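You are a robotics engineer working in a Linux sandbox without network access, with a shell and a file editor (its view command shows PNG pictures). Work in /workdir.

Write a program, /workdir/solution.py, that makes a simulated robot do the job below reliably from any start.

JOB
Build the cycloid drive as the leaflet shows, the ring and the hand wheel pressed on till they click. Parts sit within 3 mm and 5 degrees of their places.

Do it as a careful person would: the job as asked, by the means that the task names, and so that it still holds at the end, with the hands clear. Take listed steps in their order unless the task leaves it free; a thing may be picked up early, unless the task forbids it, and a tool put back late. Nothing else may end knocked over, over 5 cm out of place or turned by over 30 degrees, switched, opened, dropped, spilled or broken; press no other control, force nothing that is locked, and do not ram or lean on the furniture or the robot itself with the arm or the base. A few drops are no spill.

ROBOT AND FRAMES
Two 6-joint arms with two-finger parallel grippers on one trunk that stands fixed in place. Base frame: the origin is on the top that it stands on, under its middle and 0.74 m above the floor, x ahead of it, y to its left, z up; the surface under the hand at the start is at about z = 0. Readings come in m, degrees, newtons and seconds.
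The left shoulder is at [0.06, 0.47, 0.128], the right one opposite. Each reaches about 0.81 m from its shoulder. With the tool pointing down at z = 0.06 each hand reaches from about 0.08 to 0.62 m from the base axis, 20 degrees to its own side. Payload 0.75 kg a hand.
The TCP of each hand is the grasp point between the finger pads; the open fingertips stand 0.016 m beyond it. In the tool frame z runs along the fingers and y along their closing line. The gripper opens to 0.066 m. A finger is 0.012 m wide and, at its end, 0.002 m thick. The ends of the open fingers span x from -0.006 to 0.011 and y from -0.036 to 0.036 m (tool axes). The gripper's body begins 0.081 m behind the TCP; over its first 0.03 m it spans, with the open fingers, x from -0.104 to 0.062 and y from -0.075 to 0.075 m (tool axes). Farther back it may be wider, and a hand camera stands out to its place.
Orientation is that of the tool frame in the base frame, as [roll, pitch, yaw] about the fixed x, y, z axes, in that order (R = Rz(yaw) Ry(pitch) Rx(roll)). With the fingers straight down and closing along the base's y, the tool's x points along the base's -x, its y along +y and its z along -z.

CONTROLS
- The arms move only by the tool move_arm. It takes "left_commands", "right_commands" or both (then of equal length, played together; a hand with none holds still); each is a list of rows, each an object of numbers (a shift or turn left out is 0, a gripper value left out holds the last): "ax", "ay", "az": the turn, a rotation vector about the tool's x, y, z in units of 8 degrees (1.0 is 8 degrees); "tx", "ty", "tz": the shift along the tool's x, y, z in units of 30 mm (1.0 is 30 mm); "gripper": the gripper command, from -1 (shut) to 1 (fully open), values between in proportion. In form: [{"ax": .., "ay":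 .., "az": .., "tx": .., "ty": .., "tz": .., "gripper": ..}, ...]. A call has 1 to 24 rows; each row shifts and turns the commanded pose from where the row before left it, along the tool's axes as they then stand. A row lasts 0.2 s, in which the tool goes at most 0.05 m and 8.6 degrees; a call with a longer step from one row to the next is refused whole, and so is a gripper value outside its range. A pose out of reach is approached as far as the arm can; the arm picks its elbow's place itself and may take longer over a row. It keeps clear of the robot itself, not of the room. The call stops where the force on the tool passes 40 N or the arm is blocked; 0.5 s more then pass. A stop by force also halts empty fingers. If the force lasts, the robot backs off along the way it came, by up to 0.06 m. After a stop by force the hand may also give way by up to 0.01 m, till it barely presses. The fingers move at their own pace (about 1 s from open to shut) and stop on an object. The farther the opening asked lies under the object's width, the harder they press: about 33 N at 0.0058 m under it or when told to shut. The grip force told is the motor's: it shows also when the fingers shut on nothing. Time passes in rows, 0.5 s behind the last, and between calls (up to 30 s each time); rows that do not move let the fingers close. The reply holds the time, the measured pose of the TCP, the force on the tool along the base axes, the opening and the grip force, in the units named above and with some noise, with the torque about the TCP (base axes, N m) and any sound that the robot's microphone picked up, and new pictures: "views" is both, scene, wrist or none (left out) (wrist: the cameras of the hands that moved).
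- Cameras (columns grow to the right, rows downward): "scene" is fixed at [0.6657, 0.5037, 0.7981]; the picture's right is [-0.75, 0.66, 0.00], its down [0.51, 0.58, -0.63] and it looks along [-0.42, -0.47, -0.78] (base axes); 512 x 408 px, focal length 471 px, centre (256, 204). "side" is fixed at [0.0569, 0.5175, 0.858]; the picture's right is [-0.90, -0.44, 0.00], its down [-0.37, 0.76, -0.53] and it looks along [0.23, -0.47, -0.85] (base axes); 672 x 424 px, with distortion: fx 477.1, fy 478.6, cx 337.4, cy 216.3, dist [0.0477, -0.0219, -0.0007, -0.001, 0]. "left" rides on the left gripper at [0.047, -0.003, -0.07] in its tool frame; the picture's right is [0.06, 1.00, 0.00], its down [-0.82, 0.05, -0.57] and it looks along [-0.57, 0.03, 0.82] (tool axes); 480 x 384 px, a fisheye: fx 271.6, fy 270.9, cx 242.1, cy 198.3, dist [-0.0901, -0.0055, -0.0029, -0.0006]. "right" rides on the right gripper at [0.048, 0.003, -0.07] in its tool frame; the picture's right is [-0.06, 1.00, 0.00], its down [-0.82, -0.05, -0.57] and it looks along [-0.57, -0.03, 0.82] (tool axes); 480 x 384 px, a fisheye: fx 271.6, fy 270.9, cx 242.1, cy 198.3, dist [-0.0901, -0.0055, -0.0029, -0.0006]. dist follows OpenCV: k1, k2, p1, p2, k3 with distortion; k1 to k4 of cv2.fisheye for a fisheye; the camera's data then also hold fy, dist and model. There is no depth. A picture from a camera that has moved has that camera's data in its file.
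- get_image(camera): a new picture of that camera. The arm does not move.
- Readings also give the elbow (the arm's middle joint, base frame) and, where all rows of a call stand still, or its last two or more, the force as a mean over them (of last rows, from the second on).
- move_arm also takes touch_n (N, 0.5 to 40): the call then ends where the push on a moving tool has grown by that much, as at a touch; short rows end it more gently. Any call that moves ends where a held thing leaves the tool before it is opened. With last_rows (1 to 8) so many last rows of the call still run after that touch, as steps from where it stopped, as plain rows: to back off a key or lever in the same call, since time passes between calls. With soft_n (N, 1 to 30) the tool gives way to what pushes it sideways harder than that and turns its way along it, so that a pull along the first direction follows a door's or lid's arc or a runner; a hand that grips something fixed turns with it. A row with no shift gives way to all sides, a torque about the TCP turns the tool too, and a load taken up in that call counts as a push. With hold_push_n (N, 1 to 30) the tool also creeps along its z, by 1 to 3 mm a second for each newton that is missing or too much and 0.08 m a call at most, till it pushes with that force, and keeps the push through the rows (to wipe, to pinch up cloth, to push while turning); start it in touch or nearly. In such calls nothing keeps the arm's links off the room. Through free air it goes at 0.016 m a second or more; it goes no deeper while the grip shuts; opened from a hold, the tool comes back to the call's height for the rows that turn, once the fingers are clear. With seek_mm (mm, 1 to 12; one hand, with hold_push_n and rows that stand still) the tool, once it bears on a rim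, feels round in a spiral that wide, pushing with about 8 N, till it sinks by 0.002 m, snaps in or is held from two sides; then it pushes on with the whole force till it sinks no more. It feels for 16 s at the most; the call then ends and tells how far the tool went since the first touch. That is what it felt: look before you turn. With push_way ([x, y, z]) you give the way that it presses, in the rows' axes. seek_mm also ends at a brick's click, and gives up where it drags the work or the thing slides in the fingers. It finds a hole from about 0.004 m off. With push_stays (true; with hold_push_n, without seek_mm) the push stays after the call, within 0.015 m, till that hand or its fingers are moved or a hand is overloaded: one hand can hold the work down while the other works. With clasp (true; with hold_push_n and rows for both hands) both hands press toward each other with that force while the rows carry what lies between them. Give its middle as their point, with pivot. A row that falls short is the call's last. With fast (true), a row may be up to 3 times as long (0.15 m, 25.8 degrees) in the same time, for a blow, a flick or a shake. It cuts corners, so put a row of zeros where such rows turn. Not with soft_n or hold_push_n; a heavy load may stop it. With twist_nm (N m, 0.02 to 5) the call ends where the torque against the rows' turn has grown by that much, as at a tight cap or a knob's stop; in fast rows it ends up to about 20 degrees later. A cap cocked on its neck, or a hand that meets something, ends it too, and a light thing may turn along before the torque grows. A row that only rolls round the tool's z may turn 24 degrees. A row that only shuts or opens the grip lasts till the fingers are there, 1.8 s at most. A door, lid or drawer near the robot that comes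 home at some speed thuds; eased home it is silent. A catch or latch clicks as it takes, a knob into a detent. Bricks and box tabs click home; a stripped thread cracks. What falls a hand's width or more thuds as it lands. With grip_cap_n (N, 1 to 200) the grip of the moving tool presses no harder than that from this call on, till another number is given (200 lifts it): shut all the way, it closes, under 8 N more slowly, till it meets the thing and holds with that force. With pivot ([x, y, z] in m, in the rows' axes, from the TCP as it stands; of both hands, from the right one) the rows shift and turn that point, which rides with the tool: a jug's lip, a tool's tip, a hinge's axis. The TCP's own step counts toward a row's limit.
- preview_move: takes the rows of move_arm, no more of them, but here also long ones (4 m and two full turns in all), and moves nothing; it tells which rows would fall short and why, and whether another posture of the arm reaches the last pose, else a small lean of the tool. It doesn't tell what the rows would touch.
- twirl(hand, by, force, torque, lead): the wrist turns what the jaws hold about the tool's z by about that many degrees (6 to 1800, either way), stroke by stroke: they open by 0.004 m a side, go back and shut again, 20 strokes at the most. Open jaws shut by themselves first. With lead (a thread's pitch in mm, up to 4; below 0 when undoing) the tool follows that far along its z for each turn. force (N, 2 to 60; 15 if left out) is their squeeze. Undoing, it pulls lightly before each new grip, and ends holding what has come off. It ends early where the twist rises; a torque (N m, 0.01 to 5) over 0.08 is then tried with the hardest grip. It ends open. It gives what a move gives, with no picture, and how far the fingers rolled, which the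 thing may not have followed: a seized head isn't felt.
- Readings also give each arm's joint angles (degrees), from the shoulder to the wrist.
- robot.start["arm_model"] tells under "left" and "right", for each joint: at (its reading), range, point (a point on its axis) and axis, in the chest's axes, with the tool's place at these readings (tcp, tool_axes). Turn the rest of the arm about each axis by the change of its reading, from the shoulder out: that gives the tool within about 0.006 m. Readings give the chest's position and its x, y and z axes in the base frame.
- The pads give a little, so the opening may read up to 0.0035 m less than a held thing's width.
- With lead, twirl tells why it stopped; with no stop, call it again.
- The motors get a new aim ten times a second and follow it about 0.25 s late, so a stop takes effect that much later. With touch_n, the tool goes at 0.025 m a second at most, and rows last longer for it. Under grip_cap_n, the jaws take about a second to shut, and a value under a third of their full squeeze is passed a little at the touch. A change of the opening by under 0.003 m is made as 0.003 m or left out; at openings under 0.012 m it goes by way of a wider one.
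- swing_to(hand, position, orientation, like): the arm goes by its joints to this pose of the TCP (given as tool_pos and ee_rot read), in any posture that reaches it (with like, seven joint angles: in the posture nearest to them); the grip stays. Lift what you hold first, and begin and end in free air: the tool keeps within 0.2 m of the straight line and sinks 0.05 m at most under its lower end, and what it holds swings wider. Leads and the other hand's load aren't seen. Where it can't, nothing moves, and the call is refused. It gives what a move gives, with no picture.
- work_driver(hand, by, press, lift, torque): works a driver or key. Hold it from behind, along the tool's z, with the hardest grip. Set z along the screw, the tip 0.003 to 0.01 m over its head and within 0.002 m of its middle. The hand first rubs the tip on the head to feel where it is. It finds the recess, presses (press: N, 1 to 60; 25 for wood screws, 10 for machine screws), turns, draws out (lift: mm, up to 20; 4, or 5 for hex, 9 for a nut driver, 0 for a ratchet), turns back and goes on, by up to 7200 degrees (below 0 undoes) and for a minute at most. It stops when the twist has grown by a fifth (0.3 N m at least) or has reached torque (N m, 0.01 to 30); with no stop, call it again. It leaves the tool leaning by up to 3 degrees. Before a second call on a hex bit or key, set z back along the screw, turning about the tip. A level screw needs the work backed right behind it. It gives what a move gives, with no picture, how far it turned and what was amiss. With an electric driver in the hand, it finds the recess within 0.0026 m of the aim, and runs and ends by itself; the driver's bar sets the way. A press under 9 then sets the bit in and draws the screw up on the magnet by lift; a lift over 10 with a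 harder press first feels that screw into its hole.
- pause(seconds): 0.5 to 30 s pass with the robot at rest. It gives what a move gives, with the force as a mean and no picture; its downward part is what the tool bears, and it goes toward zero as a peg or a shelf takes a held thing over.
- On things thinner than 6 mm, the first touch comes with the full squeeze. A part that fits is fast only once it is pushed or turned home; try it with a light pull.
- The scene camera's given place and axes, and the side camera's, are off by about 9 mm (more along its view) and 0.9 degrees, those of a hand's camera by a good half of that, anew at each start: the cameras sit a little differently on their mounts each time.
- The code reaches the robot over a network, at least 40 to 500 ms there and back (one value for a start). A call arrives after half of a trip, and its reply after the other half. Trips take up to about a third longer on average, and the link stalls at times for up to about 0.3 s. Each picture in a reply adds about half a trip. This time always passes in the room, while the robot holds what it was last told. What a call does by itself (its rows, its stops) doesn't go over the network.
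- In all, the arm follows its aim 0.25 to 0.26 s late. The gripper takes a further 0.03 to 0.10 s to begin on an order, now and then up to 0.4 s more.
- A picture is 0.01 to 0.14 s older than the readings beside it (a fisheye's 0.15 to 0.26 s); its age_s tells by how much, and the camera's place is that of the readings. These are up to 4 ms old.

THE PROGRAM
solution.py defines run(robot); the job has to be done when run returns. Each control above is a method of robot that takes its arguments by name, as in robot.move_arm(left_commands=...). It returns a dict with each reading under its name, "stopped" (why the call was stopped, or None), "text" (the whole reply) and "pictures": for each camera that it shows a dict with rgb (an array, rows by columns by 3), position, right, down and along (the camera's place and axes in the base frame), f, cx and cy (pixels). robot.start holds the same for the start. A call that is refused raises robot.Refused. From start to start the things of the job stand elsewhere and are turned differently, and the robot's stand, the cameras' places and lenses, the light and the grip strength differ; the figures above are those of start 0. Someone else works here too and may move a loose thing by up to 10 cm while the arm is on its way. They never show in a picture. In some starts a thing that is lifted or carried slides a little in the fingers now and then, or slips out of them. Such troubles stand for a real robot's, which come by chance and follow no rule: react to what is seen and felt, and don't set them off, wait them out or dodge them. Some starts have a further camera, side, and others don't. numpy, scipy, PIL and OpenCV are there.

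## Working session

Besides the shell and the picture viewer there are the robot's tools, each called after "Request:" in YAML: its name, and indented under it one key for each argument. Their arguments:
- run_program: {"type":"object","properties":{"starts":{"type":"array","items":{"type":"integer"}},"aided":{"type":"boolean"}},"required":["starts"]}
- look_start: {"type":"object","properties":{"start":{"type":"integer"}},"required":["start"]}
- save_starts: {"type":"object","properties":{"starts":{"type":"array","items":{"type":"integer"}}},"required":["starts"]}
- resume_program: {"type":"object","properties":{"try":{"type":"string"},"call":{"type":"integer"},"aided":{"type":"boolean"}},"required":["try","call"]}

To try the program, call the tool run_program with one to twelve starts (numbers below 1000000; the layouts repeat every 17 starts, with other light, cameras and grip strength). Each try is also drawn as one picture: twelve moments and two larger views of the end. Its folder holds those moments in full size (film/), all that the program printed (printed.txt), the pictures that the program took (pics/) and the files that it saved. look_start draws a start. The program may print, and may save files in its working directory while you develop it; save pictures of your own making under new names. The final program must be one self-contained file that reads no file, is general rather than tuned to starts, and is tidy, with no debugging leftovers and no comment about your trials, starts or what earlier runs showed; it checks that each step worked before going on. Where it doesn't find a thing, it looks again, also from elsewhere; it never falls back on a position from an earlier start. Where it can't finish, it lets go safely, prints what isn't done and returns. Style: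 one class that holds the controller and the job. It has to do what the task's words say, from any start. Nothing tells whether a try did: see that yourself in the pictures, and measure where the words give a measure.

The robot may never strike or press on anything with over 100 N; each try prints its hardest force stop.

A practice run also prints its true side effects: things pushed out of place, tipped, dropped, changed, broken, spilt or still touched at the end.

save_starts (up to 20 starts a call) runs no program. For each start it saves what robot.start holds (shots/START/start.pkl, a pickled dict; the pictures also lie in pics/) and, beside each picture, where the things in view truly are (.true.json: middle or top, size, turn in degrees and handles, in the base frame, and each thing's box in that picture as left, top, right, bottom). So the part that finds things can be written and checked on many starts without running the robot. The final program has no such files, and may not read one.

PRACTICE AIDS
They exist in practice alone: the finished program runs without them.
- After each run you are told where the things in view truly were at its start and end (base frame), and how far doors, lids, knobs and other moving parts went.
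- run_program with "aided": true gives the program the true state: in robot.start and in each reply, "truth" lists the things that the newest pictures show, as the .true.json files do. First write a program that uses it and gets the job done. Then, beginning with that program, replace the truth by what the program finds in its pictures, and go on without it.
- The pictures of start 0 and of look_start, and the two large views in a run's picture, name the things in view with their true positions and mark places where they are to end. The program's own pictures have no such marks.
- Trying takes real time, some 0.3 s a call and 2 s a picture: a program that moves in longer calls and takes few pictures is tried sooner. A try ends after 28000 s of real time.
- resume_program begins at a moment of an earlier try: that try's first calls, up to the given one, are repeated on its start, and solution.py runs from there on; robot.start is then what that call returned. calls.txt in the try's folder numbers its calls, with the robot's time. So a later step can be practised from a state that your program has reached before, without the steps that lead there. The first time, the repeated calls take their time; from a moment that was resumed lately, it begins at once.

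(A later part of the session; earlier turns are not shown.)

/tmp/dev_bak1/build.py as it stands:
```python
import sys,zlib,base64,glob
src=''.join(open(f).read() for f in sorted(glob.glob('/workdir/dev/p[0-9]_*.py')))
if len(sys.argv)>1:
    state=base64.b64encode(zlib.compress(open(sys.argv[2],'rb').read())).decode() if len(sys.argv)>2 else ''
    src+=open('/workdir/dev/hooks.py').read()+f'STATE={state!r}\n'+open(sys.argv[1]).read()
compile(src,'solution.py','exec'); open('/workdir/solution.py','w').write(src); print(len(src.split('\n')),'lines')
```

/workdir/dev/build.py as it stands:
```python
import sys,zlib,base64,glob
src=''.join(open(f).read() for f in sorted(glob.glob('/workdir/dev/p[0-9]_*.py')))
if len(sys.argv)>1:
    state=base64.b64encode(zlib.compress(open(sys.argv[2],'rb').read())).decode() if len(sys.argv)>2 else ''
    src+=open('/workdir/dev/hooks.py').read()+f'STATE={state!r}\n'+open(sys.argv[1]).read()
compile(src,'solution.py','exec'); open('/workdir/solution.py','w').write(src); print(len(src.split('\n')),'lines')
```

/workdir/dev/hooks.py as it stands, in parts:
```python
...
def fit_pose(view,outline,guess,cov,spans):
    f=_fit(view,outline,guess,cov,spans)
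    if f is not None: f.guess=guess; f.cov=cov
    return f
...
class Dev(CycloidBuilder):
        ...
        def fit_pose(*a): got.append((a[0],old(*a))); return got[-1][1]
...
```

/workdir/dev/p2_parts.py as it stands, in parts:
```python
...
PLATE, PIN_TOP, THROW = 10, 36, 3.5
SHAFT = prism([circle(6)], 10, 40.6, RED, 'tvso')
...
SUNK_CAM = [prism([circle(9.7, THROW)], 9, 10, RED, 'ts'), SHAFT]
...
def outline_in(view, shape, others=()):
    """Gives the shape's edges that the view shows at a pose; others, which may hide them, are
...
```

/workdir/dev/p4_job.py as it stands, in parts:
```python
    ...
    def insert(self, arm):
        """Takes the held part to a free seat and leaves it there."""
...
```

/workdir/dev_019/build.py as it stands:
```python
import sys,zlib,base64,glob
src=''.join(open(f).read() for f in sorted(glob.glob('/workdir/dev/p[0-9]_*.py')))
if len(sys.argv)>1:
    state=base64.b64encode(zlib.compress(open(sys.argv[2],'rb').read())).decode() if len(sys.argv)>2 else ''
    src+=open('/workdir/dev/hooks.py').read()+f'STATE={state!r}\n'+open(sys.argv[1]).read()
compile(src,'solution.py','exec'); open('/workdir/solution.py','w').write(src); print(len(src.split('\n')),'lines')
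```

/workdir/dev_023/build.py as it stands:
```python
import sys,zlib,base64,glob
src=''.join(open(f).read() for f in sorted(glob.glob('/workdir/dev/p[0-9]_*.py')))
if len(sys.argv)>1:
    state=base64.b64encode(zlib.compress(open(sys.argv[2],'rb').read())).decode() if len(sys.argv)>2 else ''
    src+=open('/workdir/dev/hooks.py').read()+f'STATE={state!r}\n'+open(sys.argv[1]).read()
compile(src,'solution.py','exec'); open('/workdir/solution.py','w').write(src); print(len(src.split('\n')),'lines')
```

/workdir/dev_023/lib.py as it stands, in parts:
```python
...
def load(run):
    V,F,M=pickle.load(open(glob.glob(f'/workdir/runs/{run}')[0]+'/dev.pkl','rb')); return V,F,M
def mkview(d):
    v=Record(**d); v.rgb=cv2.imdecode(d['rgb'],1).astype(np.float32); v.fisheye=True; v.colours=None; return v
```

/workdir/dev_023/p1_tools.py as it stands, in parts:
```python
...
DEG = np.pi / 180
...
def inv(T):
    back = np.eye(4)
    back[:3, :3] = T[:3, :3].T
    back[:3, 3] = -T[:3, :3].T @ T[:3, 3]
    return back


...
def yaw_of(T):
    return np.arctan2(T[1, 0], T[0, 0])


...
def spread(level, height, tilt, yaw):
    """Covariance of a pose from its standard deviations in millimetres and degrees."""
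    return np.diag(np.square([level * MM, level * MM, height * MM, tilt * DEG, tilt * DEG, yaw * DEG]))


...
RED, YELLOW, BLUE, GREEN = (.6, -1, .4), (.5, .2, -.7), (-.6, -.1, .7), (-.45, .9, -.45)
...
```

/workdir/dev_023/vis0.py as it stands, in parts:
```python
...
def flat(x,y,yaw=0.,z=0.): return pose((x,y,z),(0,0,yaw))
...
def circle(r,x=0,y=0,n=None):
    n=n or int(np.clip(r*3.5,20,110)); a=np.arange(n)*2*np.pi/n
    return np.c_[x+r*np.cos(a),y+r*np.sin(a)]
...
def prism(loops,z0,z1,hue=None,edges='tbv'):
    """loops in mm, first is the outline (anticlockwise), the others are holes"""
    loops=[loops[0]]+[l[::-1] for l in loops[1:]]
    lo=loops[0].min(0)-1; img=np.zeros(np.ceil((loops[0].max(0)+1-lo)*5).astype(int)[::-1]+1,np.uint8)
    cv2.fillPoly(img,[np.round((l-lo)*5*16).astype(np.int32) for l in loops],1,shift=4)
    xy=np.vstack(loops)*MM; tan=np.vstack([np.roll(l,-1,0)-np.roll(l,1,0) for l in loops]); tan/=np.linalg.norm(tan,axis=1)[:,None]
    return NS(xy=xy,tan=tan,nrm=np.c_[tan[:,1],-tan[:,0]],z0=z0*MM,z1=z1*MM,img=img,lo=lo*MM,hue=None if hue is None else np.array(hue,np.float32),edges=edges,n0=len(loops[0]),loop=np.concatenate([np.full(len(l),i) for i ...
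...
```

```bash
cd /workdir; sed -n 320,620p dev/p4_job.py; cat dev/hooks.py dev/full.py
```

```text
        Fingers in line with the shoulder are preferred, as they turn nothing when the arm slides."""
        def cost(option):
            arm, lean, hold = option
            T = self.base.T @ grasp(hold, lean)
            askew = np.cos(yaw_of(T) - joints_for(arm.name, T)[0]) ** 2 * (kind is WHEEL)
            return (lean / (5 * DEG)) ** 2 + 3 * askew + arm.parked + self.effort(arm, kind, T, [self.base])

        best = min(product(self.arms, LEANS, holds), key=cost)
        if cost(best) == np.inf:
            raise Trouble(f'the {kind.name} on the base is out of reach')
        arm, G = best[0], grasp(best[2], best[1])
        self.travel(arm, raised(self.base.T @ G, 0.04), gap)
        self.check_base(self.look(arm))
        self.settle(arm, raised(self.base.T @ G, 0.014), level=MM, height=2.5 * MM)
        self.settle(arm, self.base.T @ G, level=0.8 * MM, height=0.9 * MM)
        return arm

    def press_ring(self):
        """The ring has to be pressed evenly, so the fingers spread in its bore and bear on both sides of it."""
        arm = self.reach_over_base(RING, holds((0, 0, 29.5), 6, 30 * DEG), 0.057)
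        self.grip(arm, FULL_GAP)
        self.press(arm)
        self.grip(arm, 0.056)
        self.rise(arm, 0.05)
        self.grip(arm, FULL_GAP)

    def press_wheel(self):
        arm = self.reach_over_base(WHEEL, holds((0, 0, 64), 24), 0.014)
        self.lower(arm, raised(self.tool(arm), -0.005), TIP, 0.002)
        self.press(arm)
        self.rise(arm, 0.05)
        self.grip(arm, FULL_GAP)

    def cam_turn(self, cam):
        """By how much the cam is turned from its place, as seen from four sides."""
        turns = []
        for yaw in np.arange(4) * TURN / 4:
            options = [(arm, self.base.T @ grasp((10 * np.cos(yaw), 10 * np.sin(yaw), 56, yaw), lean), lean)
                       for arm in self.arms for lean in LEANS[LEANS < OVERHEAD]]
            costs = [self.strain(arm, T, FULL_GAP, [self.base]) + 9 * arm.parked + 5 * abs(lean) for arm, T, lean in options]
            if min(costs) < np.inf:
                arm, T, _ = options[np.argmin(costs)]
                self.travel(arm, T, FULL_GAP)
                view = self.look(arm)
                self.check_base(view, anew=not turns)
                guess = inv(view.T) @ self.base.T @ cam.seat
                fit = fit_pose(view, outline_in(view, SUNK_CAM), guess, spread(1.5, 0.2, 0.05, 20), (7, 5, 3, 2, 2))
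                if fit and fit.share > 0.55:
                    turns.append(yaw_of(inv(guess) @ fit.T))
        return np.mean(turns) if turns else 0.

    def turn_back(self, kind, holds, turn):
        """Grips a part on the base's axis by one of the holds and undoes a turn of it."""
        arm = self.reach_over_base(kind, holds, open_gap(kind))
        self.grip(arm, 0)
        axis = flat(*carry(self.tool(arm), TIP)[:2])
        goal, _ = self.nearest(arm, axis @ flat(yaw=-turn) @ inv(axis) @ self.tool(arm), TIP, 2 * MM)
        self.drive(arm, [goal], free=False)
        self.grip(arm, open_gap(kind))
        self.rise(arm, 0.04)
        self.grip(arm, FULL_GAP)

    def true_cam(self):
        """The bearing and the disc turn the light cam as they go on, so it is turned back by its shaft."""
        cam = next(part for part in self.built if part.kind is CAM)
        for allowed in np.array([0.9, 1.1, 1.3, 1.5, 2]) * DEG:
            turn = self.cam_turn(cam)
            if abs(turn) < allowed:
                return
            self.turn_back(CAM, holds((0, 0, 40), 12), turn)

    def true_wheel(self, wheel, seen, wish):
        """The wheel takes the cam along if it turns as it is pressed on, so it is turned back as it was."""
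        for _ in range(3):
            if seen is None or abs(seen.turn - wish) < 1.5 * DEG:
                return
            self.turn_back(WHEEL, holds((0, 0, 47), 8, seen.turn), seen.turn - wish)
            seen = self.check_seat(wheel)

    def finish(self, part):
        """Checks that the part sits at its seat, and does what else it needs there."""
        kind = part.kind
        before = seen = self.check_seat(part)
        if kind in (RING, WHEEL) and not self.clicked and (seen or kind is WHEEL):
            (self.press_ring if kind is RING else self.press_wheel)()
            seen = self.check_seat(part)
            if not self.clicked and seen and (kind is WHEEL or seen.height > 1.3 * MM):
                raise Trouble(f'the {kind.name} has not clicked')
        if not seen and not (kind is WHEEL and self.clicked):
            self.built.pop()
            raise Trouble(f'the {kind.name} is not at its seat')
        if kind is DISC:
            self.true_cam()
        if kind is WHEEL:
            self.true_wheel(part, seen, np.clip(before.turn if before else 0, -2.5 * DEG, 2.5 * DEG))
        part.checked = True

    # ------------------------------------------------------------ parts that fell

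    def find_missing(self, kind):
        """Gets back a part that fell or was overlooked."""
        for place in self.likely_places(kind):
            thing = self.examine(kind, place)
            if thing and self.recover(thing):
                return
        raise Trouble(f'a {kind.name} is still missing')

    def likely_places(self, kind):
        """Where to look for a missing part: on the base, then wherever a survey shows its colour."""
        yield self.base.T[:2, 3]
        views = [view for arm in self.arms for view in self.survey(arm)]
        rows = [row for view in views for row in spots([view], kind, TABLE, self.leaflet)]
        rows = [row for row in rows if np.linalg.norm(row[1:] - self.base.T[:2, 3]) > 0.06]
        yield from (row[1:] for row in distinct(rows, self.whereabouts(kind), 0.02)[:6])

    def recover(self, thing):
        """Lists a found part as built or as loose; if it lies badly, stands it on the table first."""
        kind = thing.kind
        seat = next((seat for seat in self.seats(kind) if in_place(kind, inv(self.base.T @ seat) @ thing.T)), None)
        foot = kind.lies * MM * (thing.T[2, 3] > kind.lies * MM / 2)
        if seat is not None:
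            self.enter(thing, seat)
        elif tilt_of(thing.T) < 4 * DEG and abs(thing.T[2, 3] - foot) < 3 * MM and not self.on_base(thing.T[:2, 3]):
            self.list_as_loose(thing, foot)
        else:
            plan = self.rescue(thing)
            if plan.cost == np.inf or not self.pick(plan):
                return False
            self.set_down(plan.arm)
        return True

    def whereabouts(self, kind):
        """Where the known parts of a kind are."""
        return ([thing.T[:2, 3] for thing in self.loose if thing.kind is kind]
                + [(self.base.T @ part.seat)[:2, 3] for part in self.built if part.kind is kind])

    def examine(self, kind, place):
        """Looks closely for a part near a place, however it lies. Gives it, or None."""
        views = list(self.look_round(np.r_[place, 0.01], 0.19))
        if np.linalg.norm(place - self.base.T[:2, 3]) < 0.12:
            for view in views:
                self.see_base(view, anew=view is views[0])
        return self.identify(views, kind, place)

    def identify(self, views, kind, place):
        """The part near a place, other than the known ones, whose edges and colour suit all the views."""
        rows = [np.r_[row, max(lift + (kind.bands[0] - min(kind.height / 2, 6)) * MM, 5 * MM)]
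                for lift in np.arange(-9, 46, 9) * MM
                for row in spots(views, kind, place + [[-0.075], [0.075]], self.leaflet, lift)]
        rows = [row for row in rows if np.linalg.norm(row[1:3] - place) < 0.075
                and not all(against_leaflet(view, row[1:], self.leaflet) for view in views)]
        best, most = None, 0.65
        for _, *middle in distinct(rows, self.whereabouts(kind), 0.011)[:4]:
            for T in self.likely_poses(views, kind, middle):
                thing = Record(kind=kind, place='fallen', T=T, foot=0.)
                self.follow(views, thing, spread(3, 3, 10, 10), 7)
                share = self.follow(views, thing, spread(1.5, 1.5, 4, 4), 3)
                if (share > most and distinct([np.r_[0, thing.T[:2, 3]]], self.whereabouts(kind), 0.008)
                        and np.mean([self.colour_share(view, thing) for view in views]) > 0.3):
                    best, most = thing, share
        return best

    def colour_share(self, view, thing):
        """How much of a fallen part a view has in its colour, where no known thing accounts for that."""
        kind, eye = thing.kind, view.T[:3, 3]
        points = carry(thing.T, bulk(kind))
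        colours, seen = colours_at(view, points[None])
        seen = seen[0] & (points[:, 2] > -2 * MM)
        alike = against_leaflet(view, points, self.leaflet)
        for other, T in self.assembly():
            own_points, own_eye = carry(inv(T), points), carry(inv(T), eye)
            seen &= ~hidden(other.shape, own_points, own_eye)
            backed = hidden(other.shape, own_points, 2 * own_points - own_eye)
            alike[backed] = other is kind or (kind is WHEEL and other is BASE)
        return (kind.colour(*colours)[0] * (seen & ~alike)).mean()

    def likely_poses(self, views, kind, middle):
        """The poses of a fallen part, with its middle near a point, that suit the views best."""
        shifts = lattice(*[np.linspace(-1, 1, 7) * max(kind.radius / 4, 7) * MM] * 2, np.linspace(-8, 8, 5) * MM)
        outlines = [self.outline(view, Record(kind=kind, place='fallen')) for view in views]
        found = []
        for posture in postures(kind):
            T, scores = pose(middle) @ posture, np.zeros(len(shifts))
            for view, outline in zip(views, outlines):
                edges = outline(inv(view.T) @ T)
                if len(edges) >= 14:
                    edges = edges[::len(edges) // 80 + 1]
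                    scores += edge_scores(view, edges, inv(view.T) @ T, shifts @ T[:3, :3], 1 + kind.radius / 25)
            found.append((scores.max(), pose(shifts[scores.argmax()]) @ T))
        return [T for _, T in sorted(found, key=lambda entry: -entry[0])[:10]]

    def rescue(self, thing):
        """The best way to take a fallen part: with the fingers level, clear of what lies round it, and
        leaning so that they can stand it up."""
        kind, best = thing.kind, Record(cost=np.inf)
        close = [other for other in self.loose if apart(other.T, thing.T) < (other.kind.radius + kind.radius) * MM + 0.03]
        round_it = self.assembly() + [(other.kind, other.T) for other in close]
        for hold, lean, play in product(kind.holds, np.arange(-90, 91, 5) * DEG, (kind.play, 6)):
            G = grasp(hold, lean) @ pose((0, 0, 3 * MM * abs(np.sin(lean))))
            T, gap = thing.T @ G, (kind.width + play) * MM
            cost = (lean / (20 * DEG)) ** 2 + unsuited(kind, lean) + (T[2, 1] / 0.1) ** 2 + 2 * (play < kind.play)
            if cost >= best.cost or T[2, 2] > -0.5:
                continue
            fingers = carry(T, finger_bulk(gap))
            cost += 0.5 * (sum(inside(other.shape, carry(inv(where), fingers)).sum() for other, where in round_it)
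                           + (fingers[:, 2] < 0).sum())
            for arm in self.arms:
                total = cost + self.effort(arm, kind, T, [self.base, *close]) if cost < best.cost else np.inf
                if total < best.cost:
                    best = Record(cost=total, arm=arm, thing=thing, grasp=G, gap=gap)
        return best

    # ------------------------------------------------------------ the job

    def add_part(self, kind):
        """Takes a loose part to its seat, or to a place from where the other arm can."""
        things = [thing for thing in self.loose if thing.kind is kind]
        targets = [self.base.T @ seat for seat in self.seats(kind)]
        plan = direct = self.transfer(things, targets, [self.base])
        if direct.cost > 8:
            plan = min(direct, self.ferry(things, targets), key=lambda way: way.cost + 4 * (way is not direct))
        if plan.cost == np.inf:
            raise Trouble(f'the {kind.name} is out of reach')
        self.flops.append((plan.arm.name, plan.lean))
        if not self.pick(plan):
            return
        self.flops = []
        if plan is direct:
            self.insert(plan.arm)
        else:
            self.set_down(plan.arm, plan.target)

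    def free_hands(self):
        """Draws the hands back after a step went wrong, and puts down what they hold."""
        for arm in self.arms:
            if arm.parked:
                continue
            if arm.held and not self.gripped(arm):
                self.grip(arm, arm.gap + arm.held.kind.play * MM)
                arm.held = None
            self.rise(arm, 0.05)
            self.anchor(arm)
            if arm.held:
                self.set_down(arm)
            self.grip(arm, FULL_GAP)
        self.upset = False

    def step(self, kind):
        """Does the next thing that the parts of this kind need."""
        if self.upset:
            self.free_hands()
        elif not self.ready:
            self.get_ready()
        elif self.base_lost:
            self.regain_base()
        elif self.built and not self.built[-1].checked:
            self.finish(self.built[-1])
        elif sum(thing.kind is kind for thing in self.loose) < len(self.seats(kind)):
            self.find_missing(kind)
        else:
            self.add_part(kind)

    def done(self, kind):
        return not self.seats(kind) and all(part.checked for part in self.built if part.kind is kind)

    def build(self):
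        """Puts in all the parts in their order, as far as that can be done."""
        for kind in PARTS:
            patience, self.clicked = 40 + 4 * len(self.seats(kind)), False
            while not self.done(kind):
                if patience < 0:
                    return
                try:
                    self.step(kind)
                    patience -= 1
                except Trouble as trouble:
                    print(f'Trying again, as {trouble}.')
                    self.upset = True
                    patience -= 4

    def run(self):
        self.build()
        for _ in range(3):
            try:
                if self.upset:
                    self.free_hands()
                for arm in self.arms:
                    self.park(arm)
                break
            except Trouble as trouble:
                print(f'The hands are not clear, as {trouble}.')
                self.upset = True
        undone = [kind.name for kind in PARTS if not self.done(kind)]
        print(f'Not done: {", ".join(undone)}.' if undone else 'The drive is built.')


def run(robot):
    CycloidBuilder(robot).run()


# ================= dev only
import pickle, time, traceback, base64, zlib
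np.set_printoptions(precision=2, suppress=True, linewidth=200)
NAMES={'drive base':'base','roller':'roller','eccentric cam':'cam','cam bearing':'bearing','lobed disc':'disc','output flange':'flange','pin ring':'ring','hand wheel':'wheel'}
LOG=open('log.txt','w'); VIEWS=[]; FITS=[]; MOVES=[]; EXAMS=[]
def log(*a): print(*a,file=LOG,flush=True)
def show(T): return '%s yaw %.1f tilt %.1f'%((T[:3,3]*1e3).round(1),yaw_of(T)/DEG,tilt_of(T)/DEG)
_fit=fit_pose
def fit_pose(view,outline,guess,cov,spans):
    f=_fit(view,outline,guess,cov,spans)
    if f is not None: f.guess=guess; f.cov=cov
    return f
class Counting:
    def __init__(s,robot): s.robot=robot; s.start=robot.start; s.Refused=robot.Refused; s.n=0; s.truth={}; s.t=0
    def __getattr__(s,name):
        def call(**kw):
            s.n+=1; r=getattr(s.robot,name)(**kw); s.t=r.get("time_s",s.t); s.last=r if "left_force" in r else s.last
            if r.get('truth'): s.truth=r['truth']
            if r.get('stopped'): log('  STOPPED',s.n,r['stopped'])
            for l in r['text'].split('\n'):
                if l and not l.startswith(('time_s','left_','right_','chest ','truth')) and 'joints allow' not in l: log('  TEXT',s.n,l[:240])
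            return r
        return call
class Dev(CycloidBuilder):
    def __init__(s,robot):
        if STATE: s.robot=Counting(robot); s.clicked=s.upset=s.base_lost=False; s.ready=True; s.surveys=2; s.rests=[]; s.flops=[]
        else: super().__init__(Counting(robot))
        s.t0=time.time()
    def say(s,*a): log('[%d %.0fs]'%(s.robot.n,s.robot.t),*a)
    def true(s,name,T=None):
        c=[t for t in s.robot.truth if NAMES.get(t['name'])==name]
        if not c: return ''
        t=min(c,key=lambda t:0 if T is None else np.linalg.norm(np.array(t['centre'][:2])-T[:2,3]))
        return 'TRUE %s yaw %s tilt %s'%(np.array([*t['centre'][:2],t['foot_top_z'][0]])*1e3,t['yaw'],t['tilt'])
    def look(s,arm):
        v=super().look(arm); v.id=len(VIEWS); s.last_view=v
        VIEWS.append(dict(rgb=cv2.imencode('.png',v.rgb.astype(np.uint8))[1],f=v.f,c=v.c,dist=v.dist,hand=v.hand,q=v.q,gap=v.gap,T=v.T,mount=v.mount,call=s.robot.n,truth=s.robot.truth))
        return v
    def record(s,view,thing,fit,tag):
        if fit is None: s.say('  fit',tag,thing.kind.name,'v%d'%view.id,None); return
        FITS.append(dict(view=view.id,name=thing.kind.name,tag=tag,T=fit.T,edges=fit.edges.astype(np.float32),good=fit.good,guess=fit.guess,cov=fit.cov))
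        s.say('  fit#%d'%(len(FITS)-1),tag,thing.kind.name,'v%d'%view.id,'%.2f/%d'%(fit.share,len(fit.good)),'d',untwist(inv(fit.guess)@fit.T)/np.repeat([MM,DEG],3),show(view.T@fit.T),s.true(thing.kind.name,view.T@fit.T))
    def accept(s,view,thing,fit,mark,*a):
        s.record(view,thing,fit,'acc'); return super().accept(view,thing,fit,mark,*a)
    def drive(s,arm,goals,*a,**k):
        q0=arm.q; lead=arm.lead.copy()
        try: return super().drive(arm,goals,*a,**k)
        finally: MOVES.append((s.robot.n,arm.name,q0,goals[-1],arm.q,lead+friction(arm.name,goals[-1]),k.get('free',True),s.robot.last[arm.name+'_force'],s.robot.last[arm.name+'_wrist_torque']))
    def settle(s,arm,T,point=TIP,*a,**k):
        n=s.robot.n; super().settle(arm,T,point,*a,**k)
        s.say('  settle True',s.robot.n-n,(carry(s.tool(arm),point)-carry(T,point))*1e3,untwist(s.tool(arm)@inv(T))[3:]/DEG)
    def accept_hold(s,view,fit):
        s.record(view,view.arm.held,fit,'held'); return super().accept_hold(view,fit)
    def spy(s,f,*a):
        global fit_pose
        old=fit_pose; got=[]
        def fit_pose(*a): got.append((a[0],old(*a))); return got[-1][1]
        try: return f(*a),got
        finally: fit_pose=old
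    def inspect(s,view,part):
        T,got=s.spy(super().inspect,view,part)
        s.record(view,part,got[-1][1],'insp'); s.say('INSPECT',part.kind.name,None if T is None else show(T)); return T
    def calibrate_mount(s,arm):
        r,got=s.spy(super().calibrate_mount,arm); s.say('MOUNT',arm.name,'%.2f'%got[-1][1].share)
    def measure(s,view,thing,*a):
        r,got=s.spy(super().measure,view,thing,*a)
        if thing.place=='fallen': s.record(view,thing,got[-1][1],'fall')
        return r
    def examine(s,kind,place):
        s.say('EXAMINE',kind.name,place*1e3,'from v%d'%len(VIEWS)); t0=time.process_time(); n=len(VIEWS)
        EXAMS.append(dict(kind=kind.name,place=place,first=n))
        t=super().examine(kind,place); EXAMS[-1].update(last=len(VIEWS),state=s.frozen())
        s.say('EXAMINED',None if t is None else (show(t.T),t.T[:3,2]),'cpu %.0f'%(time.process_time()-t0),[(x['centre'],x['tilt']) for x in s.robot.truth if NAMES.get(x['name'])==kind.name and np.hypot(*(np.array(x['centre'][:2])-place))<0.09]); return t
    def rescue(s,thing):
        p=super().rescue(thing); p.target=thing.T; s.say('RESCUE cost',p.cost); return p
    def set_down(s,arm,wish=None):
        t=arm.held; s.say('SETDOWN',t.kind.name); super().set_down(arm,wish); s.peek(arm); s.say('SET',show(t.T),s.true(t.kind.name,t.T))
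    def finish(s,part):
        super().finish(part)
        s.say('DONE',part.kind.name,s.clicked,s.true(part.kind.name,s.base.T@part.seat),'cam',s.true('cam'),'base',s.true('base')); s.checkpoint()
    def step(s,kind):
        try: super().step(kind)
        except Trouble as t: s.say('TROUBLE',t,'in',[f.name for f in traceback.extract_tb(t.__traceback__)][2:6]); raise
    def free_hands(s):
        super().free_hands(); s.base and s.checkpoint()
    def pick(s,plan):
        s.say('PICK',plan.thing.kind.name,plan.arm.name,'cost %.1f'%plan.cost,show(plan.thing.T),'lean %.0f'%(180-tilt_of(plan.grasp)/DEG),'to',(plan.target[:3,3]*1e3).round())
        ok=super().pick(plan); s.say('picked',ok,plan.arm.gap); return ok
    def lower(s,arm,T,point,push,*a):
        h=super().lower(arm,T,point,push,*a)
        if arm.held and arm.held.kind in (FLANGE,WHEEL): s.peek(arm)
        s.say('  lower %s push %.0f:'%(arm.held.kind.name if arm.held else 'hand',push*1e3),about_z(arm.q[0]).T@(carry(s.tool(arm),point)-carry(T,point))*1e3,'F',s.robot.last[arm.name+'_force'],s.true('cam') if arm.held and arm.held.kind in (FLANGE,WHEEL) else ''); return h
    def peek(s,arm): s.robot.get_image(camera=arm.name)
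    def cam_turn(s,cam):
        t=super().cam_turn(cam); s.say('CAMTURN %.1f'%(t/DEG),s.true('cam'),s.true('base')); return t
    def turn_back(s,kind,holds,turn):
        s.say('TURNBACK',kind.name,'%.1f'%(turn/DEG)); super().turn_back(kind,holds,turn); s.peek(next(a for a in s.arms if not a.parked)); s.say('TURNED',s.true('cam'),s.true('wheel'),s.true('base'))
    def take_stock(s,views):
        super().take_stock(views); s.report(); s.checkpoint()
    def report(s):
        for a in s.arms: s.say(a.name,'off',s.terms[a.terms][:6]/DEG,'sag',s.terms[a.terms][6:12]/DEG,'mount',s.terms[a.terms][12:]/np.repeat([MM,DEG],3),'lead',(a.lead/DEG).T.ravel())
        s.say('leaflet',show(s.leaflet),'base',show(s.base.T))
        s.say('loose',' '.join('%s(%.0f,%.0f,%.0f)'%(t.kind.name,*t.T[:3,3]*1e3) for t in s.loose))
    def frozen(s):
        things=[s.base]+s.loose+s.rests+s.built+[a.held for a in s.arms if a.held]
        for t in things: t.kind=t.kind.name
        blob=pickle.dumps({k:v for k,v in vars(s).items() if k not in('robot','drop','views','t0','last_view') and not callable(v)})
        for t in things: t.kind=KINDS[t.kind]
        return blob
    def checkpoint(s):
        open('state_%d.pkl'%s.robot.n,'wb').write(s.frozen()); s.say('CHECKPOINT')
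    def restore(s,blob):
        vars(s).update(pickle.loads(zlib.decompress(base64.b64decode(blob))))
        for t in [s.base]+s.loose+s.rests+s.built+[a.held for a in s.arms if a.held]: t.kind=KINDS[t.kind]
        for t in [s.base]+s.loose: t.place='table'
        for t in s.built: t.place='base'; t.checked=getattr(t,'checked',True)
        s.ready=True
        s.note(s.robot.start)
def run(robot):
    d=Dev(robot)
    try:
        if STATE: d.restore(STATE)
        experiment(d)
    except Exception: log(traceback.format_exc()); print(traceback.format_exc()[-600:])
    finally:
        pickle.dump((VIEWS,FITS,MOVES),open('dev.pkl','wb')); pickle.dump(EXAMS,open('exams.pkl','wb')); print('calls',d.robot.n,'t',d.robot.t,'real',round(time.time()-d.t0),'cpu',round(time.process_time()))
def experiment(d):
    d.run(); d.report()
```

```bash
cd /workdir; python3 dev/build.py; cat dev/t15.py; cat dev/cam_data.py; time python3 dev/t15.py | tail -30
```

```text
1908 lines
import sys,pickle; sys.path.insert(0,'dev')
from lib import *
D=pickle.load(open('dev/cam_data.pkl','rb')); ims=[]; E=[]
for d in D:
    ts=[]
    for rec,B in d['views']:
        v=mkview(rec); guess=B@flat(z=0.01)
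        fit=fit_pose(v,outline_in(v,SUNK_CAM),guess,spread(1.5,0.2,0.05,20),(7,5,3,2,2))
        ts.append((yaw_of(inv(guess)@fit.T)/DEG,fit.share))
        if d['run'] in sys.argv[1:] and len(ims)<8: ims.append(cv2.rotate(crop(paint(v,fit.edges,fit.T,fit.good,4),v,fit.T,4,400,0.022),cv2.ROTATE_180))
    e=np.array([t-d['true'] for t,s in ts]); E.append(e)
    print(d['run'],d['true'],d['est'],e.round(1),[round(s,2) for t,s in ts])
A=np.array([e for e in E if len(e)==4]); print('view rms',A.std(),'mean rms',np.sqrt((A.mean(1)**2).mean()),'per view mean',A.mean(0),'sd',A.std(0)); print(np.corrcoef(A.T).round(2))
if ims: sheet(ims,4)
import sys,re,glob,pickle; sys.path.insert(0,'dev')
from lib import *
out=[]
for run in sorted(glob.glob('runs/02[124]_start*')):
    V,F,M=load(run[5:]); L=open(run+'/log.txt').read().split('\n')
    for i,l in enumerate(L):
        m=re.search(r'CAMTURN (\S+) TRUE \[[^]]*\] yaw (\S+).*yaw (\S+)',l)
        if m:
            fs=[]; 
            for k in L[i-1::-1]:
                n=re.search(r'fit#(\d+) acc base',k)
                if not n or len(fs)==4: break
                fs.append(F[int(n.group(1))])
            out.append(dict(run=run[5:],est=float(m.group(1)),true=(float(m.group(2))-float(m.group(3))+180)%360-180,views=[(V[f['view']],f['T']) for f in fs[::-1]]))
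pickle.dump(out,open('dev/cam_data.pkl','wb')); print(len(out))
024_start145 2.0 1.1 [ 0.3 -1.4 -1.  -1.6] [np.float64(0.98), np.float64(0.99), np.float64(0.82), np.float64(0.97)]
024_start146 -8.0 -8.7 [-1.7 -1.1  0.8 -0.6] [np.float64(0.89), np.float64(1.0), np.float64(1.0), np.float64(0.96)]
024_start146 0.0 -0.5 [ 3.5  0.5 -1.6 -4.3] [np.float64(0.83), np.float64(0.94), np.float64(0.94), np.float64(0.89)]
024_start147 9.0 8.0 [-2.4 -0.2 -0.9 -0.3] [np.float64(0.77), np.float64(0.82), np.float64(0.85), np.float64(0.95)]
024_start147 0.0 0.9 [1.1 1.9 0.  0.6] [np.float64(1.0), np.float64(0.89), np.float64(0.93), np.float64(0.95)]
024_start148 -14.0 -12.2 [3.8 0.4 2.5 0.4] [np.float64(0.72), np.float64(0.76), np.float64(0.89), np.float64(0.87)]
024_start148 -2.0 -2.5 [-1.8  0.2  1.2 -1.7] [np.float64(0.98), np.float64(0.96), np.float64(0.87), np.float64(0.93)]
024_start148 0.0 -0.2 [-1.1  0.4  0.6 -0.6] [np.float64(1.0), np.float64(0.75), np.float64(0.81), np.float64(0.92)]
024_start149 6.0 4.7 [-2.2 -1.2 -1.  -0.6] [np.float64(0.98), np.float64(0.93), np.float64(0.89), np.float64(0.88)]
024_start149 1.0 1.0 [ 0.5  0.7 -1.3  0.2] [np.float64(1.0), np.float64(1.0), np.float64(0.94), np.float64(0.97)]
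024_start150 6.0 5.2 [-1.7 -0.5 -0.3 -0.7] [np.float64(0.64), np.float64(0.9), np.float64(0.99), np.float64(0.84)]
024_start150 1.0 -0.0 [-1.2  0.1 -0.8 -2.1] [np.float64(0.7), np.float64(0.76), np.float64(0.83), np.float64(0.89)]
024_start151 -7.0 -5.2 [ 3.   2.3  2.1 -0.1] [np.float64(0.93), np.float64(0.94), np.float64(0.91), np.float64(0.78)]
024_start151 -2.0 -1.3 [ 0.9  1.3  1.2 -0.6] [np.float64(0.89), np.float64(0.92), np.float64(0.93), np.float64(0.93)]
024_start151 -1.0 0.3 [ 1.5  1.6  2.7 -0.6] [np.float64(0.95), np.float64(0.94), np.float64(0.92), np.float64(0.86)]
024_start152 -3.0 -2.3 [-0.3 -0.2  1.7  1.4] [np.float64(0.98), np.float64(0.99), np.float64(0.86), np.float64(0.88)]
024_start152 -1.0 0.7 [ 2.5 -0.6  2.5  2.3] [np.float64(0.96), np.float64(0.83), np.float64(0.78), np.float64(0.92)]
024_start153 -3.0 -3.5 [-0.8  2.1 -2.8 -0.7] [np.float64(0.91), np.float64(0.99), np.float64(0.79), np.float64(0.97)]
024_start153 0.0 -0.5 [-0.8  1.4 -2.2 -0.3] [np.float64(1.0), np.float64(0.93), np.float64(0.94), np.float64(0.87)]
024_start154 2.0 3.4 [ 1.9  2.2  2.1 -0.8] [np.float64(0.74), np.float64(0.79), np.float64(0.83), np.float64(0.91)]
024_start154 -1.0 0.3 [ 1.4  2.7  2.  -0.9] [np.float64(0.72), np.float64(0.7), np.float64(0.76), np.float64(0.97)]
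024_start155 8.0 9.4 [-0.9 -4.1  2.4  8.2] [np.float64(0.77), np.float64(0.94), np.float64(0.89), np.float64(0.93)]
024_start155 -1.0 1.1 [-0.9 -0.2 -0.9 10.5] [np.float64(0.97), np.float64(0.81), np.float64(0.88), np.float64(0.92)]
024_start155 -2.0 -0.7 [-0.2 -2.9 -0.9  9.2] [np.float64(0.93), np.float64(0.8), np.float64(0.92), np.float64(0.88)]
024_start156 -4.0 -0.1 [1.7 2.7 5.4 5.9] [np.float64(0.98), np.float64(0.96), np.float64(0.97), np.float64(0.84)]
view rms 2.226821170610979 mean rms 1.2058504278893223 per view mean [-0.368  0.093  0.321  0.277] sd [1.819 1.777 1.764 3.156]
[[ 1.    0.44  0.56 -0.03]
 [ 0.44  1.    0.31 -0.33]
 [ 0.56  0.31  1.   -0.06]
 [-0.03 -0.33 -0.06  1.  ]]
real	0m5.370s
user	0m5.483s
sys	0m0.073s
```

```bash
cd /workdir; cat dev/drift.py; python3 dev/drift.py 024; python3 dev/drift.py 023 | tail -14; ls runs | tail -30
```

```text
import re,glob,sys
for run in sorted(glob.glob(f'runs/{sys.argv[1]}_start*')):
    L=open(run+'/log.txt').read(); out=[]; by=None
    for l in L.split('\n'):
        m=re.search(r'base TRUE \[[^]]*\] yaw (\S+)',l)
        if m: by=float(m.group(1))
        w=lambda y:'%+d'%((float(y)-by+180)%360-180)
        m=re.search(r'DONE (\w+) (\S*).* cam TRUE \[[^]]*\] yaw (\S+)',l)
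        if m and m.group(1)!='roller': out.append('%s%s%s'%(m.group(1)[:2].upper(),'*'*(m.group(2)=='True'),w(m.group(3))))
        m=re.search(r'CAMTURN (\S+) TRUE \[[^]]*\] yaw (\S+)',l)
        if m: out.append('(est %s true %s)'%(m.group(1),w(m.group(2))))
        m=re.search(r'lower (flange|wheel).*TRUE \[[^]]*\] yaw (\S+)',l)
        if m: out.append(m.group(1)[0]+w(m.group(2)))
    print(run[-3:],' '.join(out))
145 CA+2 BE+0 (est 5.5 true +7) (est 1.1 true +2) DI+2 f+2 FL+1 RI*+1 w+1 WH*+2
146 CA-2 BE-1 (est -8.7 true -8) (est -0.5 true +0) DI+0 f-1 FL-2 RI*-2 w-3 w-3 WH*-4
147 CA+0 BE+3 (est 8.0 true +9) (est 0.9 true +0) DI+0 f+0 FL+3 RI*+3 w+3 WH*+3
148 CA+1 BE-2 (est -12.2 true -14) (est -2.5 true -2) (est -0.2 true +0) DI+0 f+0 FL-1 RI*-1 w-2 WH*-2
149 CA+1 BE+8 (est 4.7 true +6) (est 1.0 true +1) DI+1 f+1 FL+0 RI*-1 w-1 w-1 w-1 WH*-1
150 CA+4 BE+5 (est 5.2 true +6) (est -0.0 true +1) DI+1 f+1 FL+3 RI*+3 w+4 WH*+4
151 CA-3 BE-7 (est -5.2 true -7) (est -1.3 true -2) (est 0.3 true -1) DI-1 f+0 FL+0 RI*+0 w+0 WH*+0
152 CA-2 BE-4 (est -2.3 true -3) (est 0.7 true -1) DI-1 f-1 FL-1 RI*-1 w-1 WH*-1
153 CA+4 BE+9 (est -3.5 true -3) (est -0.5 true +0) DI+0 f+0 f+0 FL-1 RI*-1 w-1 WH*-1
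154 CA-2 BE-2 (est 3.4 true +2) (est 0.3 true -1) DI-1 f-1 FL-1 RI*-1 w-1 w-1 WH*-1
155 CA+2 BE+6 (est 9.4 true +8) (est 1.1 true -1) (est -0.7 true -2) DI-2 f-3 FL-3 RI*-3 w-3 WH*-3
156 CA-5 BE-6 (est -0.1 true -4) DI-4 f-3 FL-2 RI*-2 w-3 w-3 w-3 w-3 w-3 w-4 w-5 w-5 w-5 WH*-5
134 CA-6 BE+6 (est -1.6 true +0) (est -0.1 true +1) DI+1 f+1 f+2 f+3 f+3 f+3 f+3 f+3 FL+3 RI*+2 w+2 w+2 w+2 w+3 w+3 w+3 w+4 w+3 w+4 w+5 w+5 w+5 w+5 w+6 w+6 w+6 WH*+6
135 CA+11 BE-15 (est 4.3 true +1) (est 0.5 true -3) DI-2 f-2 f-2 f-2 f-2 f-2 f-5 f-4 f-4 FL-5 RI*-4 w-5 w-4 w-4 w-2 w-1 w-2 w-6 w-7 w-7 w-7 w-7 w-8 w-9 w-8 w-9 w-10 w-10 w-11 w-11 WH*-11
136 CA+3 BE-11 (est -13.0 true -13) (est -0.9 true +0) DI+0 f+0 f-1 f-2 f-2 f-2 f-2 f-3 FL-6 RI*-6 w-5 w-6 w-7 w-8 w-8 w-8 w-8 w-8 w-10 w-10 w-10 w-10 w-10 w-11 w-11 WH*-11
138 CA+6 BE-12 (est -0.8 true -1) DI-1 f-1 f+0 f+0 f-2 f-4 f-4 f-4 f-4 f-3 f-4 FL-6 RI*-6 w-6 w-6 w-6 w-6 w-6 w-6 w-7 w-7 w-7 w-6 w-6 w-8 w-8 w-9 w-9 w-9 w-9 w-9 WH*-11
140 CA-1 BE-10 (est -4.7 true -5) (est -1.9 true -1) (est 0.8 true +1) DI+1 f+1 f+0 f+0 f+0 f+0 f+0 f+0 FL+1 RI*+1 w+1 w+1 w+1 w+1 w+2 w+2 w-2 w-2 w-2 w-2 w-3 w-4 w-5 w-5 w-5 w-3 w-3 w-3 w-4 WH*-4
141 CA-5 BE-9 (est 2.3 true +0) (est -0.3 true -2) DI-2 f-2 f-1 f-2 f-2 f-2 f-3 f-3 f-3 f-3 FL-3 RI*-3 w-4 w-5 w-5 w-5 w-5 w-5 w-5 w-6 w-6 w-6 w-8 w-8 w-8 w-8 w-8 w-8 w-9 w-9 w-9 WH*-9
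143 CA-2 BE-10 (est 8.6 true +9)
144 CA-8 BE-23
022_start135
022_start136
022_start137
022_start138
022_start139
022_start140
022_start141
022_start142
022_start143
022_start144
023_start134
023_start135
023_start136
023_start138
023_start140
023_start141
023_start143
023_start144
024_start145
024_start146
024_start147
024_start148
024_start149
024_start150
024_start151
024_start152
024_start153
024_start154
024_start155
024_start156
```

```bash
cd /workdir; cat dev/lib.py | head -60; cat > dev/t16.py <<'EOF'
import sys,pickle; sys.path.insert(0,'dev')
from lib import *
D=pickle.load(open('dev/cam_data.pkl','rb'))
for d in D: d['v']=[(mkview(rec),B@flat(z=0.01)) for rec,B in d['views']]
D=[d for d in D if len(d['v'])==4]
tr=np.array([d['true'] for d in D])
def test(name,shape,cov=spread(1.5,0.2,0.05,20),spans=(7,5,3,2,2)):
    A=[];W=[]
    for d in D:
        a=[];w=[]
        for v,g in d['v']:
            fit=fit_pose(v,outline_in(v,shape),g,cov,spans)
            a.append(yaw_of(inv(g)@fit.T)/DEG if fit else np.nan); w.append(1/np.linalg.inv(fit.root.T@fit.root+np.linalg.inv(cov))[5,5] if fit else 0)
        A.append(a);W.append(w)
    A=np.array(A);W=np.array(W); E=A-tr[:,None]; small=abs(tr)<4
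    r=lambda e:np.sqrt(np.nanmean(e**2))
    m=np.nanmean(E,1); md=np.nanmedian(E,1); wm=np.nansum(E*W,1)/W.sum(1)
    print('%-28s'%name,'views',np.nanmean(E,0).round(1),np.nanstd(E,0).round(1),'mean %.2f (small %.2f, max %.1f) median %.2f (%.1f) weighted %.2f (%.1f) 0+2 %.2f 1+3 %.2f'%(r(m),r(m[small]),abs(m).max(),r(md),abs(md).max(),r(wm),abs(wm).max(),r(np.nanmean(E[:,::2],1)),r(np.nanmean(E[:,1::2],1))),'slope %.2f'%np.polyfit(tr,np.nanmean(A,1),1)[0],flush=True)
    return E
def sh(e,hue=RED,top=40.6,r=6): return prism([circle(r)],10,top,hue,e)
def ec(e='ts',hue=RED,r=9.7): return prism([circle(r,THROW)],9,10,hue,e)
if __name__=='__main__':
    print(len(D))
    test('now',SUNK_CAM)
    for e in ('tso','tvo','vo','to','tv','tvs'): test('shaft '+e,[ec(),sh(e)])
    for t in (0.15,0.4): test('tilt %.2f'%t,SUNK_CAM,spread(1.5,0.2,t,20))
    for l in (0.05,0.1,0.2): test('level %.2f'%l,SUNK_CAM,spread(l,0.2,0.05,20))
    for h in ((1,-1,0),(1,-.5,-.5),(.5,-1,.5),(0.3,-1,0),(0,-1,0),(.7,-.4,-.7)): test('ecc hue '+str(h),[ec(hue=h),SHAFT])
EOF
python3 dev/t16.py
```

```text
import pickle,json,glob,sys,time
exec(open('/workdir/dev/p1_tools.py').read()+open('/workdir/dev/p2_parts.py').read())
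np.set_printoptions(precision=3,suppress=True,linewidth=170)
NAMES={'drive base':'base','roller':'roller','eccentric cam':'cam','cam bearing':'bearing','lobed disc':'disc','output flange':'flange','pin ring':'ring','hand wheel':'wheel','leaflet':'leaflet'}
def truth_of(s):
    out={}
    for f in glob.glob(f'/workdir/shots/{s%17}/pics/*.true.json'):
        for t in json.load(open(f))['things']:
            if t['name'] in NAMES: out[(NAMES[t['name']],tuple(t['centre']))]=t
    return out
def paint(v,edges=None,T=None,good=None,sc=2,im=None):
    if im is None: im=cv2.resize((255*(v.rgb[...,::-1]/255)**0.75).astype(np.uint8),None,fx=sc,fy=sc,interpolation=cv2.INTER_CUBIC)
    if edges is not None:
        for k,p in enumerate((project(v,carry(T,edges[:,:3]))+0.5)*sc-0.5): cv2.circle(im,tuple(np.round(p*16).astype(int)),13,(0,0,255) if good is None or good[k] else (255,255,0),-1,cv2.LINE_AA,4)
    return im
def crop(im,v,T,sc,size,z=0.):
    c=(project(v,carry(T,np.array([0,0,z])))*sc).astype(int); p=cv2.copyMakeBorder(im,size,size,size,size,0); c=np.clip(c,0,np.array(im.shape[1::-1]))
    return p[c[1]+size//2:c[1]+size//2+size,c[0]+size//2:c[0]+size//2+size].copy()
def sheet(ims,cols,path='/workdir/dev/g.png'):
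    ims=list(ims)
    while len(ims)%cols: ims.append(np.zeros_like(ims[0]))
    cv2.imwrite(path,np.vstack([np.hstack(ims[i:i+cols]) for i in range(0,len(ims),cols)]))
def load(run):
    V,F,M=pickle.load(open(glob.glob(f'/workdir/runs/{run}')[0]+'/dev.pkl','rb')); return V,F,M
def mkview(d):
    v=Record(**d); v.rgb=cv2.imdecode(d['rgb'],1).astype(np.float32); v.fisheye=True; v.colours=None; return v
68
now                          views [-0.4  0.1  0.3  0.3] [1.8 1.8 1.8 3.2] mean 1.21 (small 1.10, max 3.9) median 1.34 (4.1) weighted 1.23 (3.9) 0+2 1.58 1+3 1.54 slope 0.90
shaft tso                    views [-0.4  0.   0.2  0.5] [1.8 1.8 1.9 3.2] mean 1.23 (small 1.12, max 4.2) median 1.33 (4.3) weighted 1.22 (4.0) 0+2 1.59 1+3 1.55 slope 0.91
shaft tvo                    views [-0.4  0.3  0.3 -0.2] [1.9 2.5 1.8 3.7] mean 1.33 (small 1.18, max 4.0) median 1.52 (4.2) weighted 1.38 (4.1) 0+2 1.62 1+3 1.63 slope 0.86
shaft vo                     views [-0.4  0.1  0.5  1.8] [5.3 6.6 2.2 7.3] mean 3.57 (small 2.62, max 8.7) median 2.98 (8.7) weighted 2.00 (5.5) 0+2 3.11 1+3 5.43 slope 0.41
shaft to                     views [-0.4  0.   0.2  0.3] [1.9 2.5 1.9 3.7] mean 1.33 (small 1.17, max 4.3) median 1.51 (4.4) weighted 1.37 (4.2) 0+2 1.62 1+3 1.61 slope 0.87
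shaft tv                     views [-0.7  0.3  0.3 -0.2] [2.5 2.5 1.8 3.7] mean 1.47 (small 1.38, max 4.1) median 1.57 (4.6) weighted 1.49 (4.1) 0+2 1.93 1+3 1.67 slope 0.85
shaft tvs                    views [-0.7  0.1  0.4  0.3] [2.3 1.7 1.8 3.2] mean 1.32 (small 1.25, max 4.1) median 1.41 (4.6) weighted 1.33 (4.0) 0+2 1.83 1+3 1.57 slope 0.89
tilt 0.15                    views [-0.3  0.1  0.3  0.2] [1.8 1.8 1.8 3.1] mean 1.21 (small 1.09, max 3.9) median 1.35 (3.9) weighted 1.22 (3.8) 0+2 1.58 1+3 1.54 slope 0.89
tilt 0.40                    views [-0.3  0.1  0.4 -0. ] [1.9 1.8 1.9 3. ] mean 1.26 (small 1.08, max 3.8) median 1.41 (3.7) weighted 1.27 (3.7) 0+2 1.64 1+3 1.56 slope 0.86
level 0.05                   views [-0.8 -0.9  0.6  1.5] [3.  3.2 2.2 2.5] mean 2.35 (small 1.95, max 4.9) median 2.41 (5.1) weighted 2.31 (4.9) 0+2 2.50 1+3 2.50 slope 0.96
level 0.10                   views [-0.7 -0.5  0.5  1. ] [2.4 2.6 1.9 2.2] mean 1.88 (small 1.52, max 4.3) median 1.96 (4.3) weighted 1.82 (4.3) 0+2 1.98 1+3 2.14 slope 0.94
level 0.20                   views [-0.5 -0.   0.4  0.5] [1.8 1.9 1.8 2.3] mean 1.38 (small 1.12, max 3.8) median 1.46 (3.9) weighted 1.38 (3.9) 0+2 1.63 1+3 1.64 slope 0.91
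ecc hue (1, -1, 0)           views [-0.3  0.2  0.3  0.2] [1.7 1.8 1.8 3. ] mean 0.94 (small 0.86, max 2.8) median 1.08 (3.0) weighted 1.00 (3.0) 0+2 1.48 1+3 1.47 slope 0.91
ecc hue (1, -0.5, -0.5)      views [ 0.  -0.   0.3  0.6] [1.8 2.  1.9 3.2] mean 0.93 (small 0.92, max 2.2) median 1.09 (2.4) weighted 0.94 (2.0) 0+2 1.51 1+3 1.79 slope 0.94
ecc hue (0.5, -1, 0.5)       views [-0.4  0.   0.3  0.4] [1.9 1.8 1.8 3.3] mean 1.32 (small 1.20, max 4.3) median 1.46 (4.4) weighted 1.34 (4.2) 0+2 1.65 1+3 1.61 slope 0.89
ecc hue (0.3, -1, 0)         views [-0.5 -4.9 -0.2  4.3] [3.9 3.4 3.5 5.3] mean 3.33 (small 3.18, max 6.6) median 3.39 (6.8) weighted 3.28 (6.6) 0+2 3.37 1+3 3.81 slope 0.86
ecc hue (0, -1, 0)           views [-0.4 -5.4 -0.5  4.9] [4.7 3.6 3.9 5.6] mean 3.68 (small 3.57, max 6.9) median 3.81 (8.2) weighted 3.65 (7.3) 0+2 3.85 1+3 4.07 slope 0.87
ecc hue (0.7, -0.4, -0.7)    views [ 0.1 -4.7 -0.   4.2] [3.4 3.1 3.1 4.9] mean 2.59 (small 2.45, max 5.6) median 2.62 (6.7) weighted 2.51 (5.4) 0+2 2.66 1+3 3.41 slope 0.86
```

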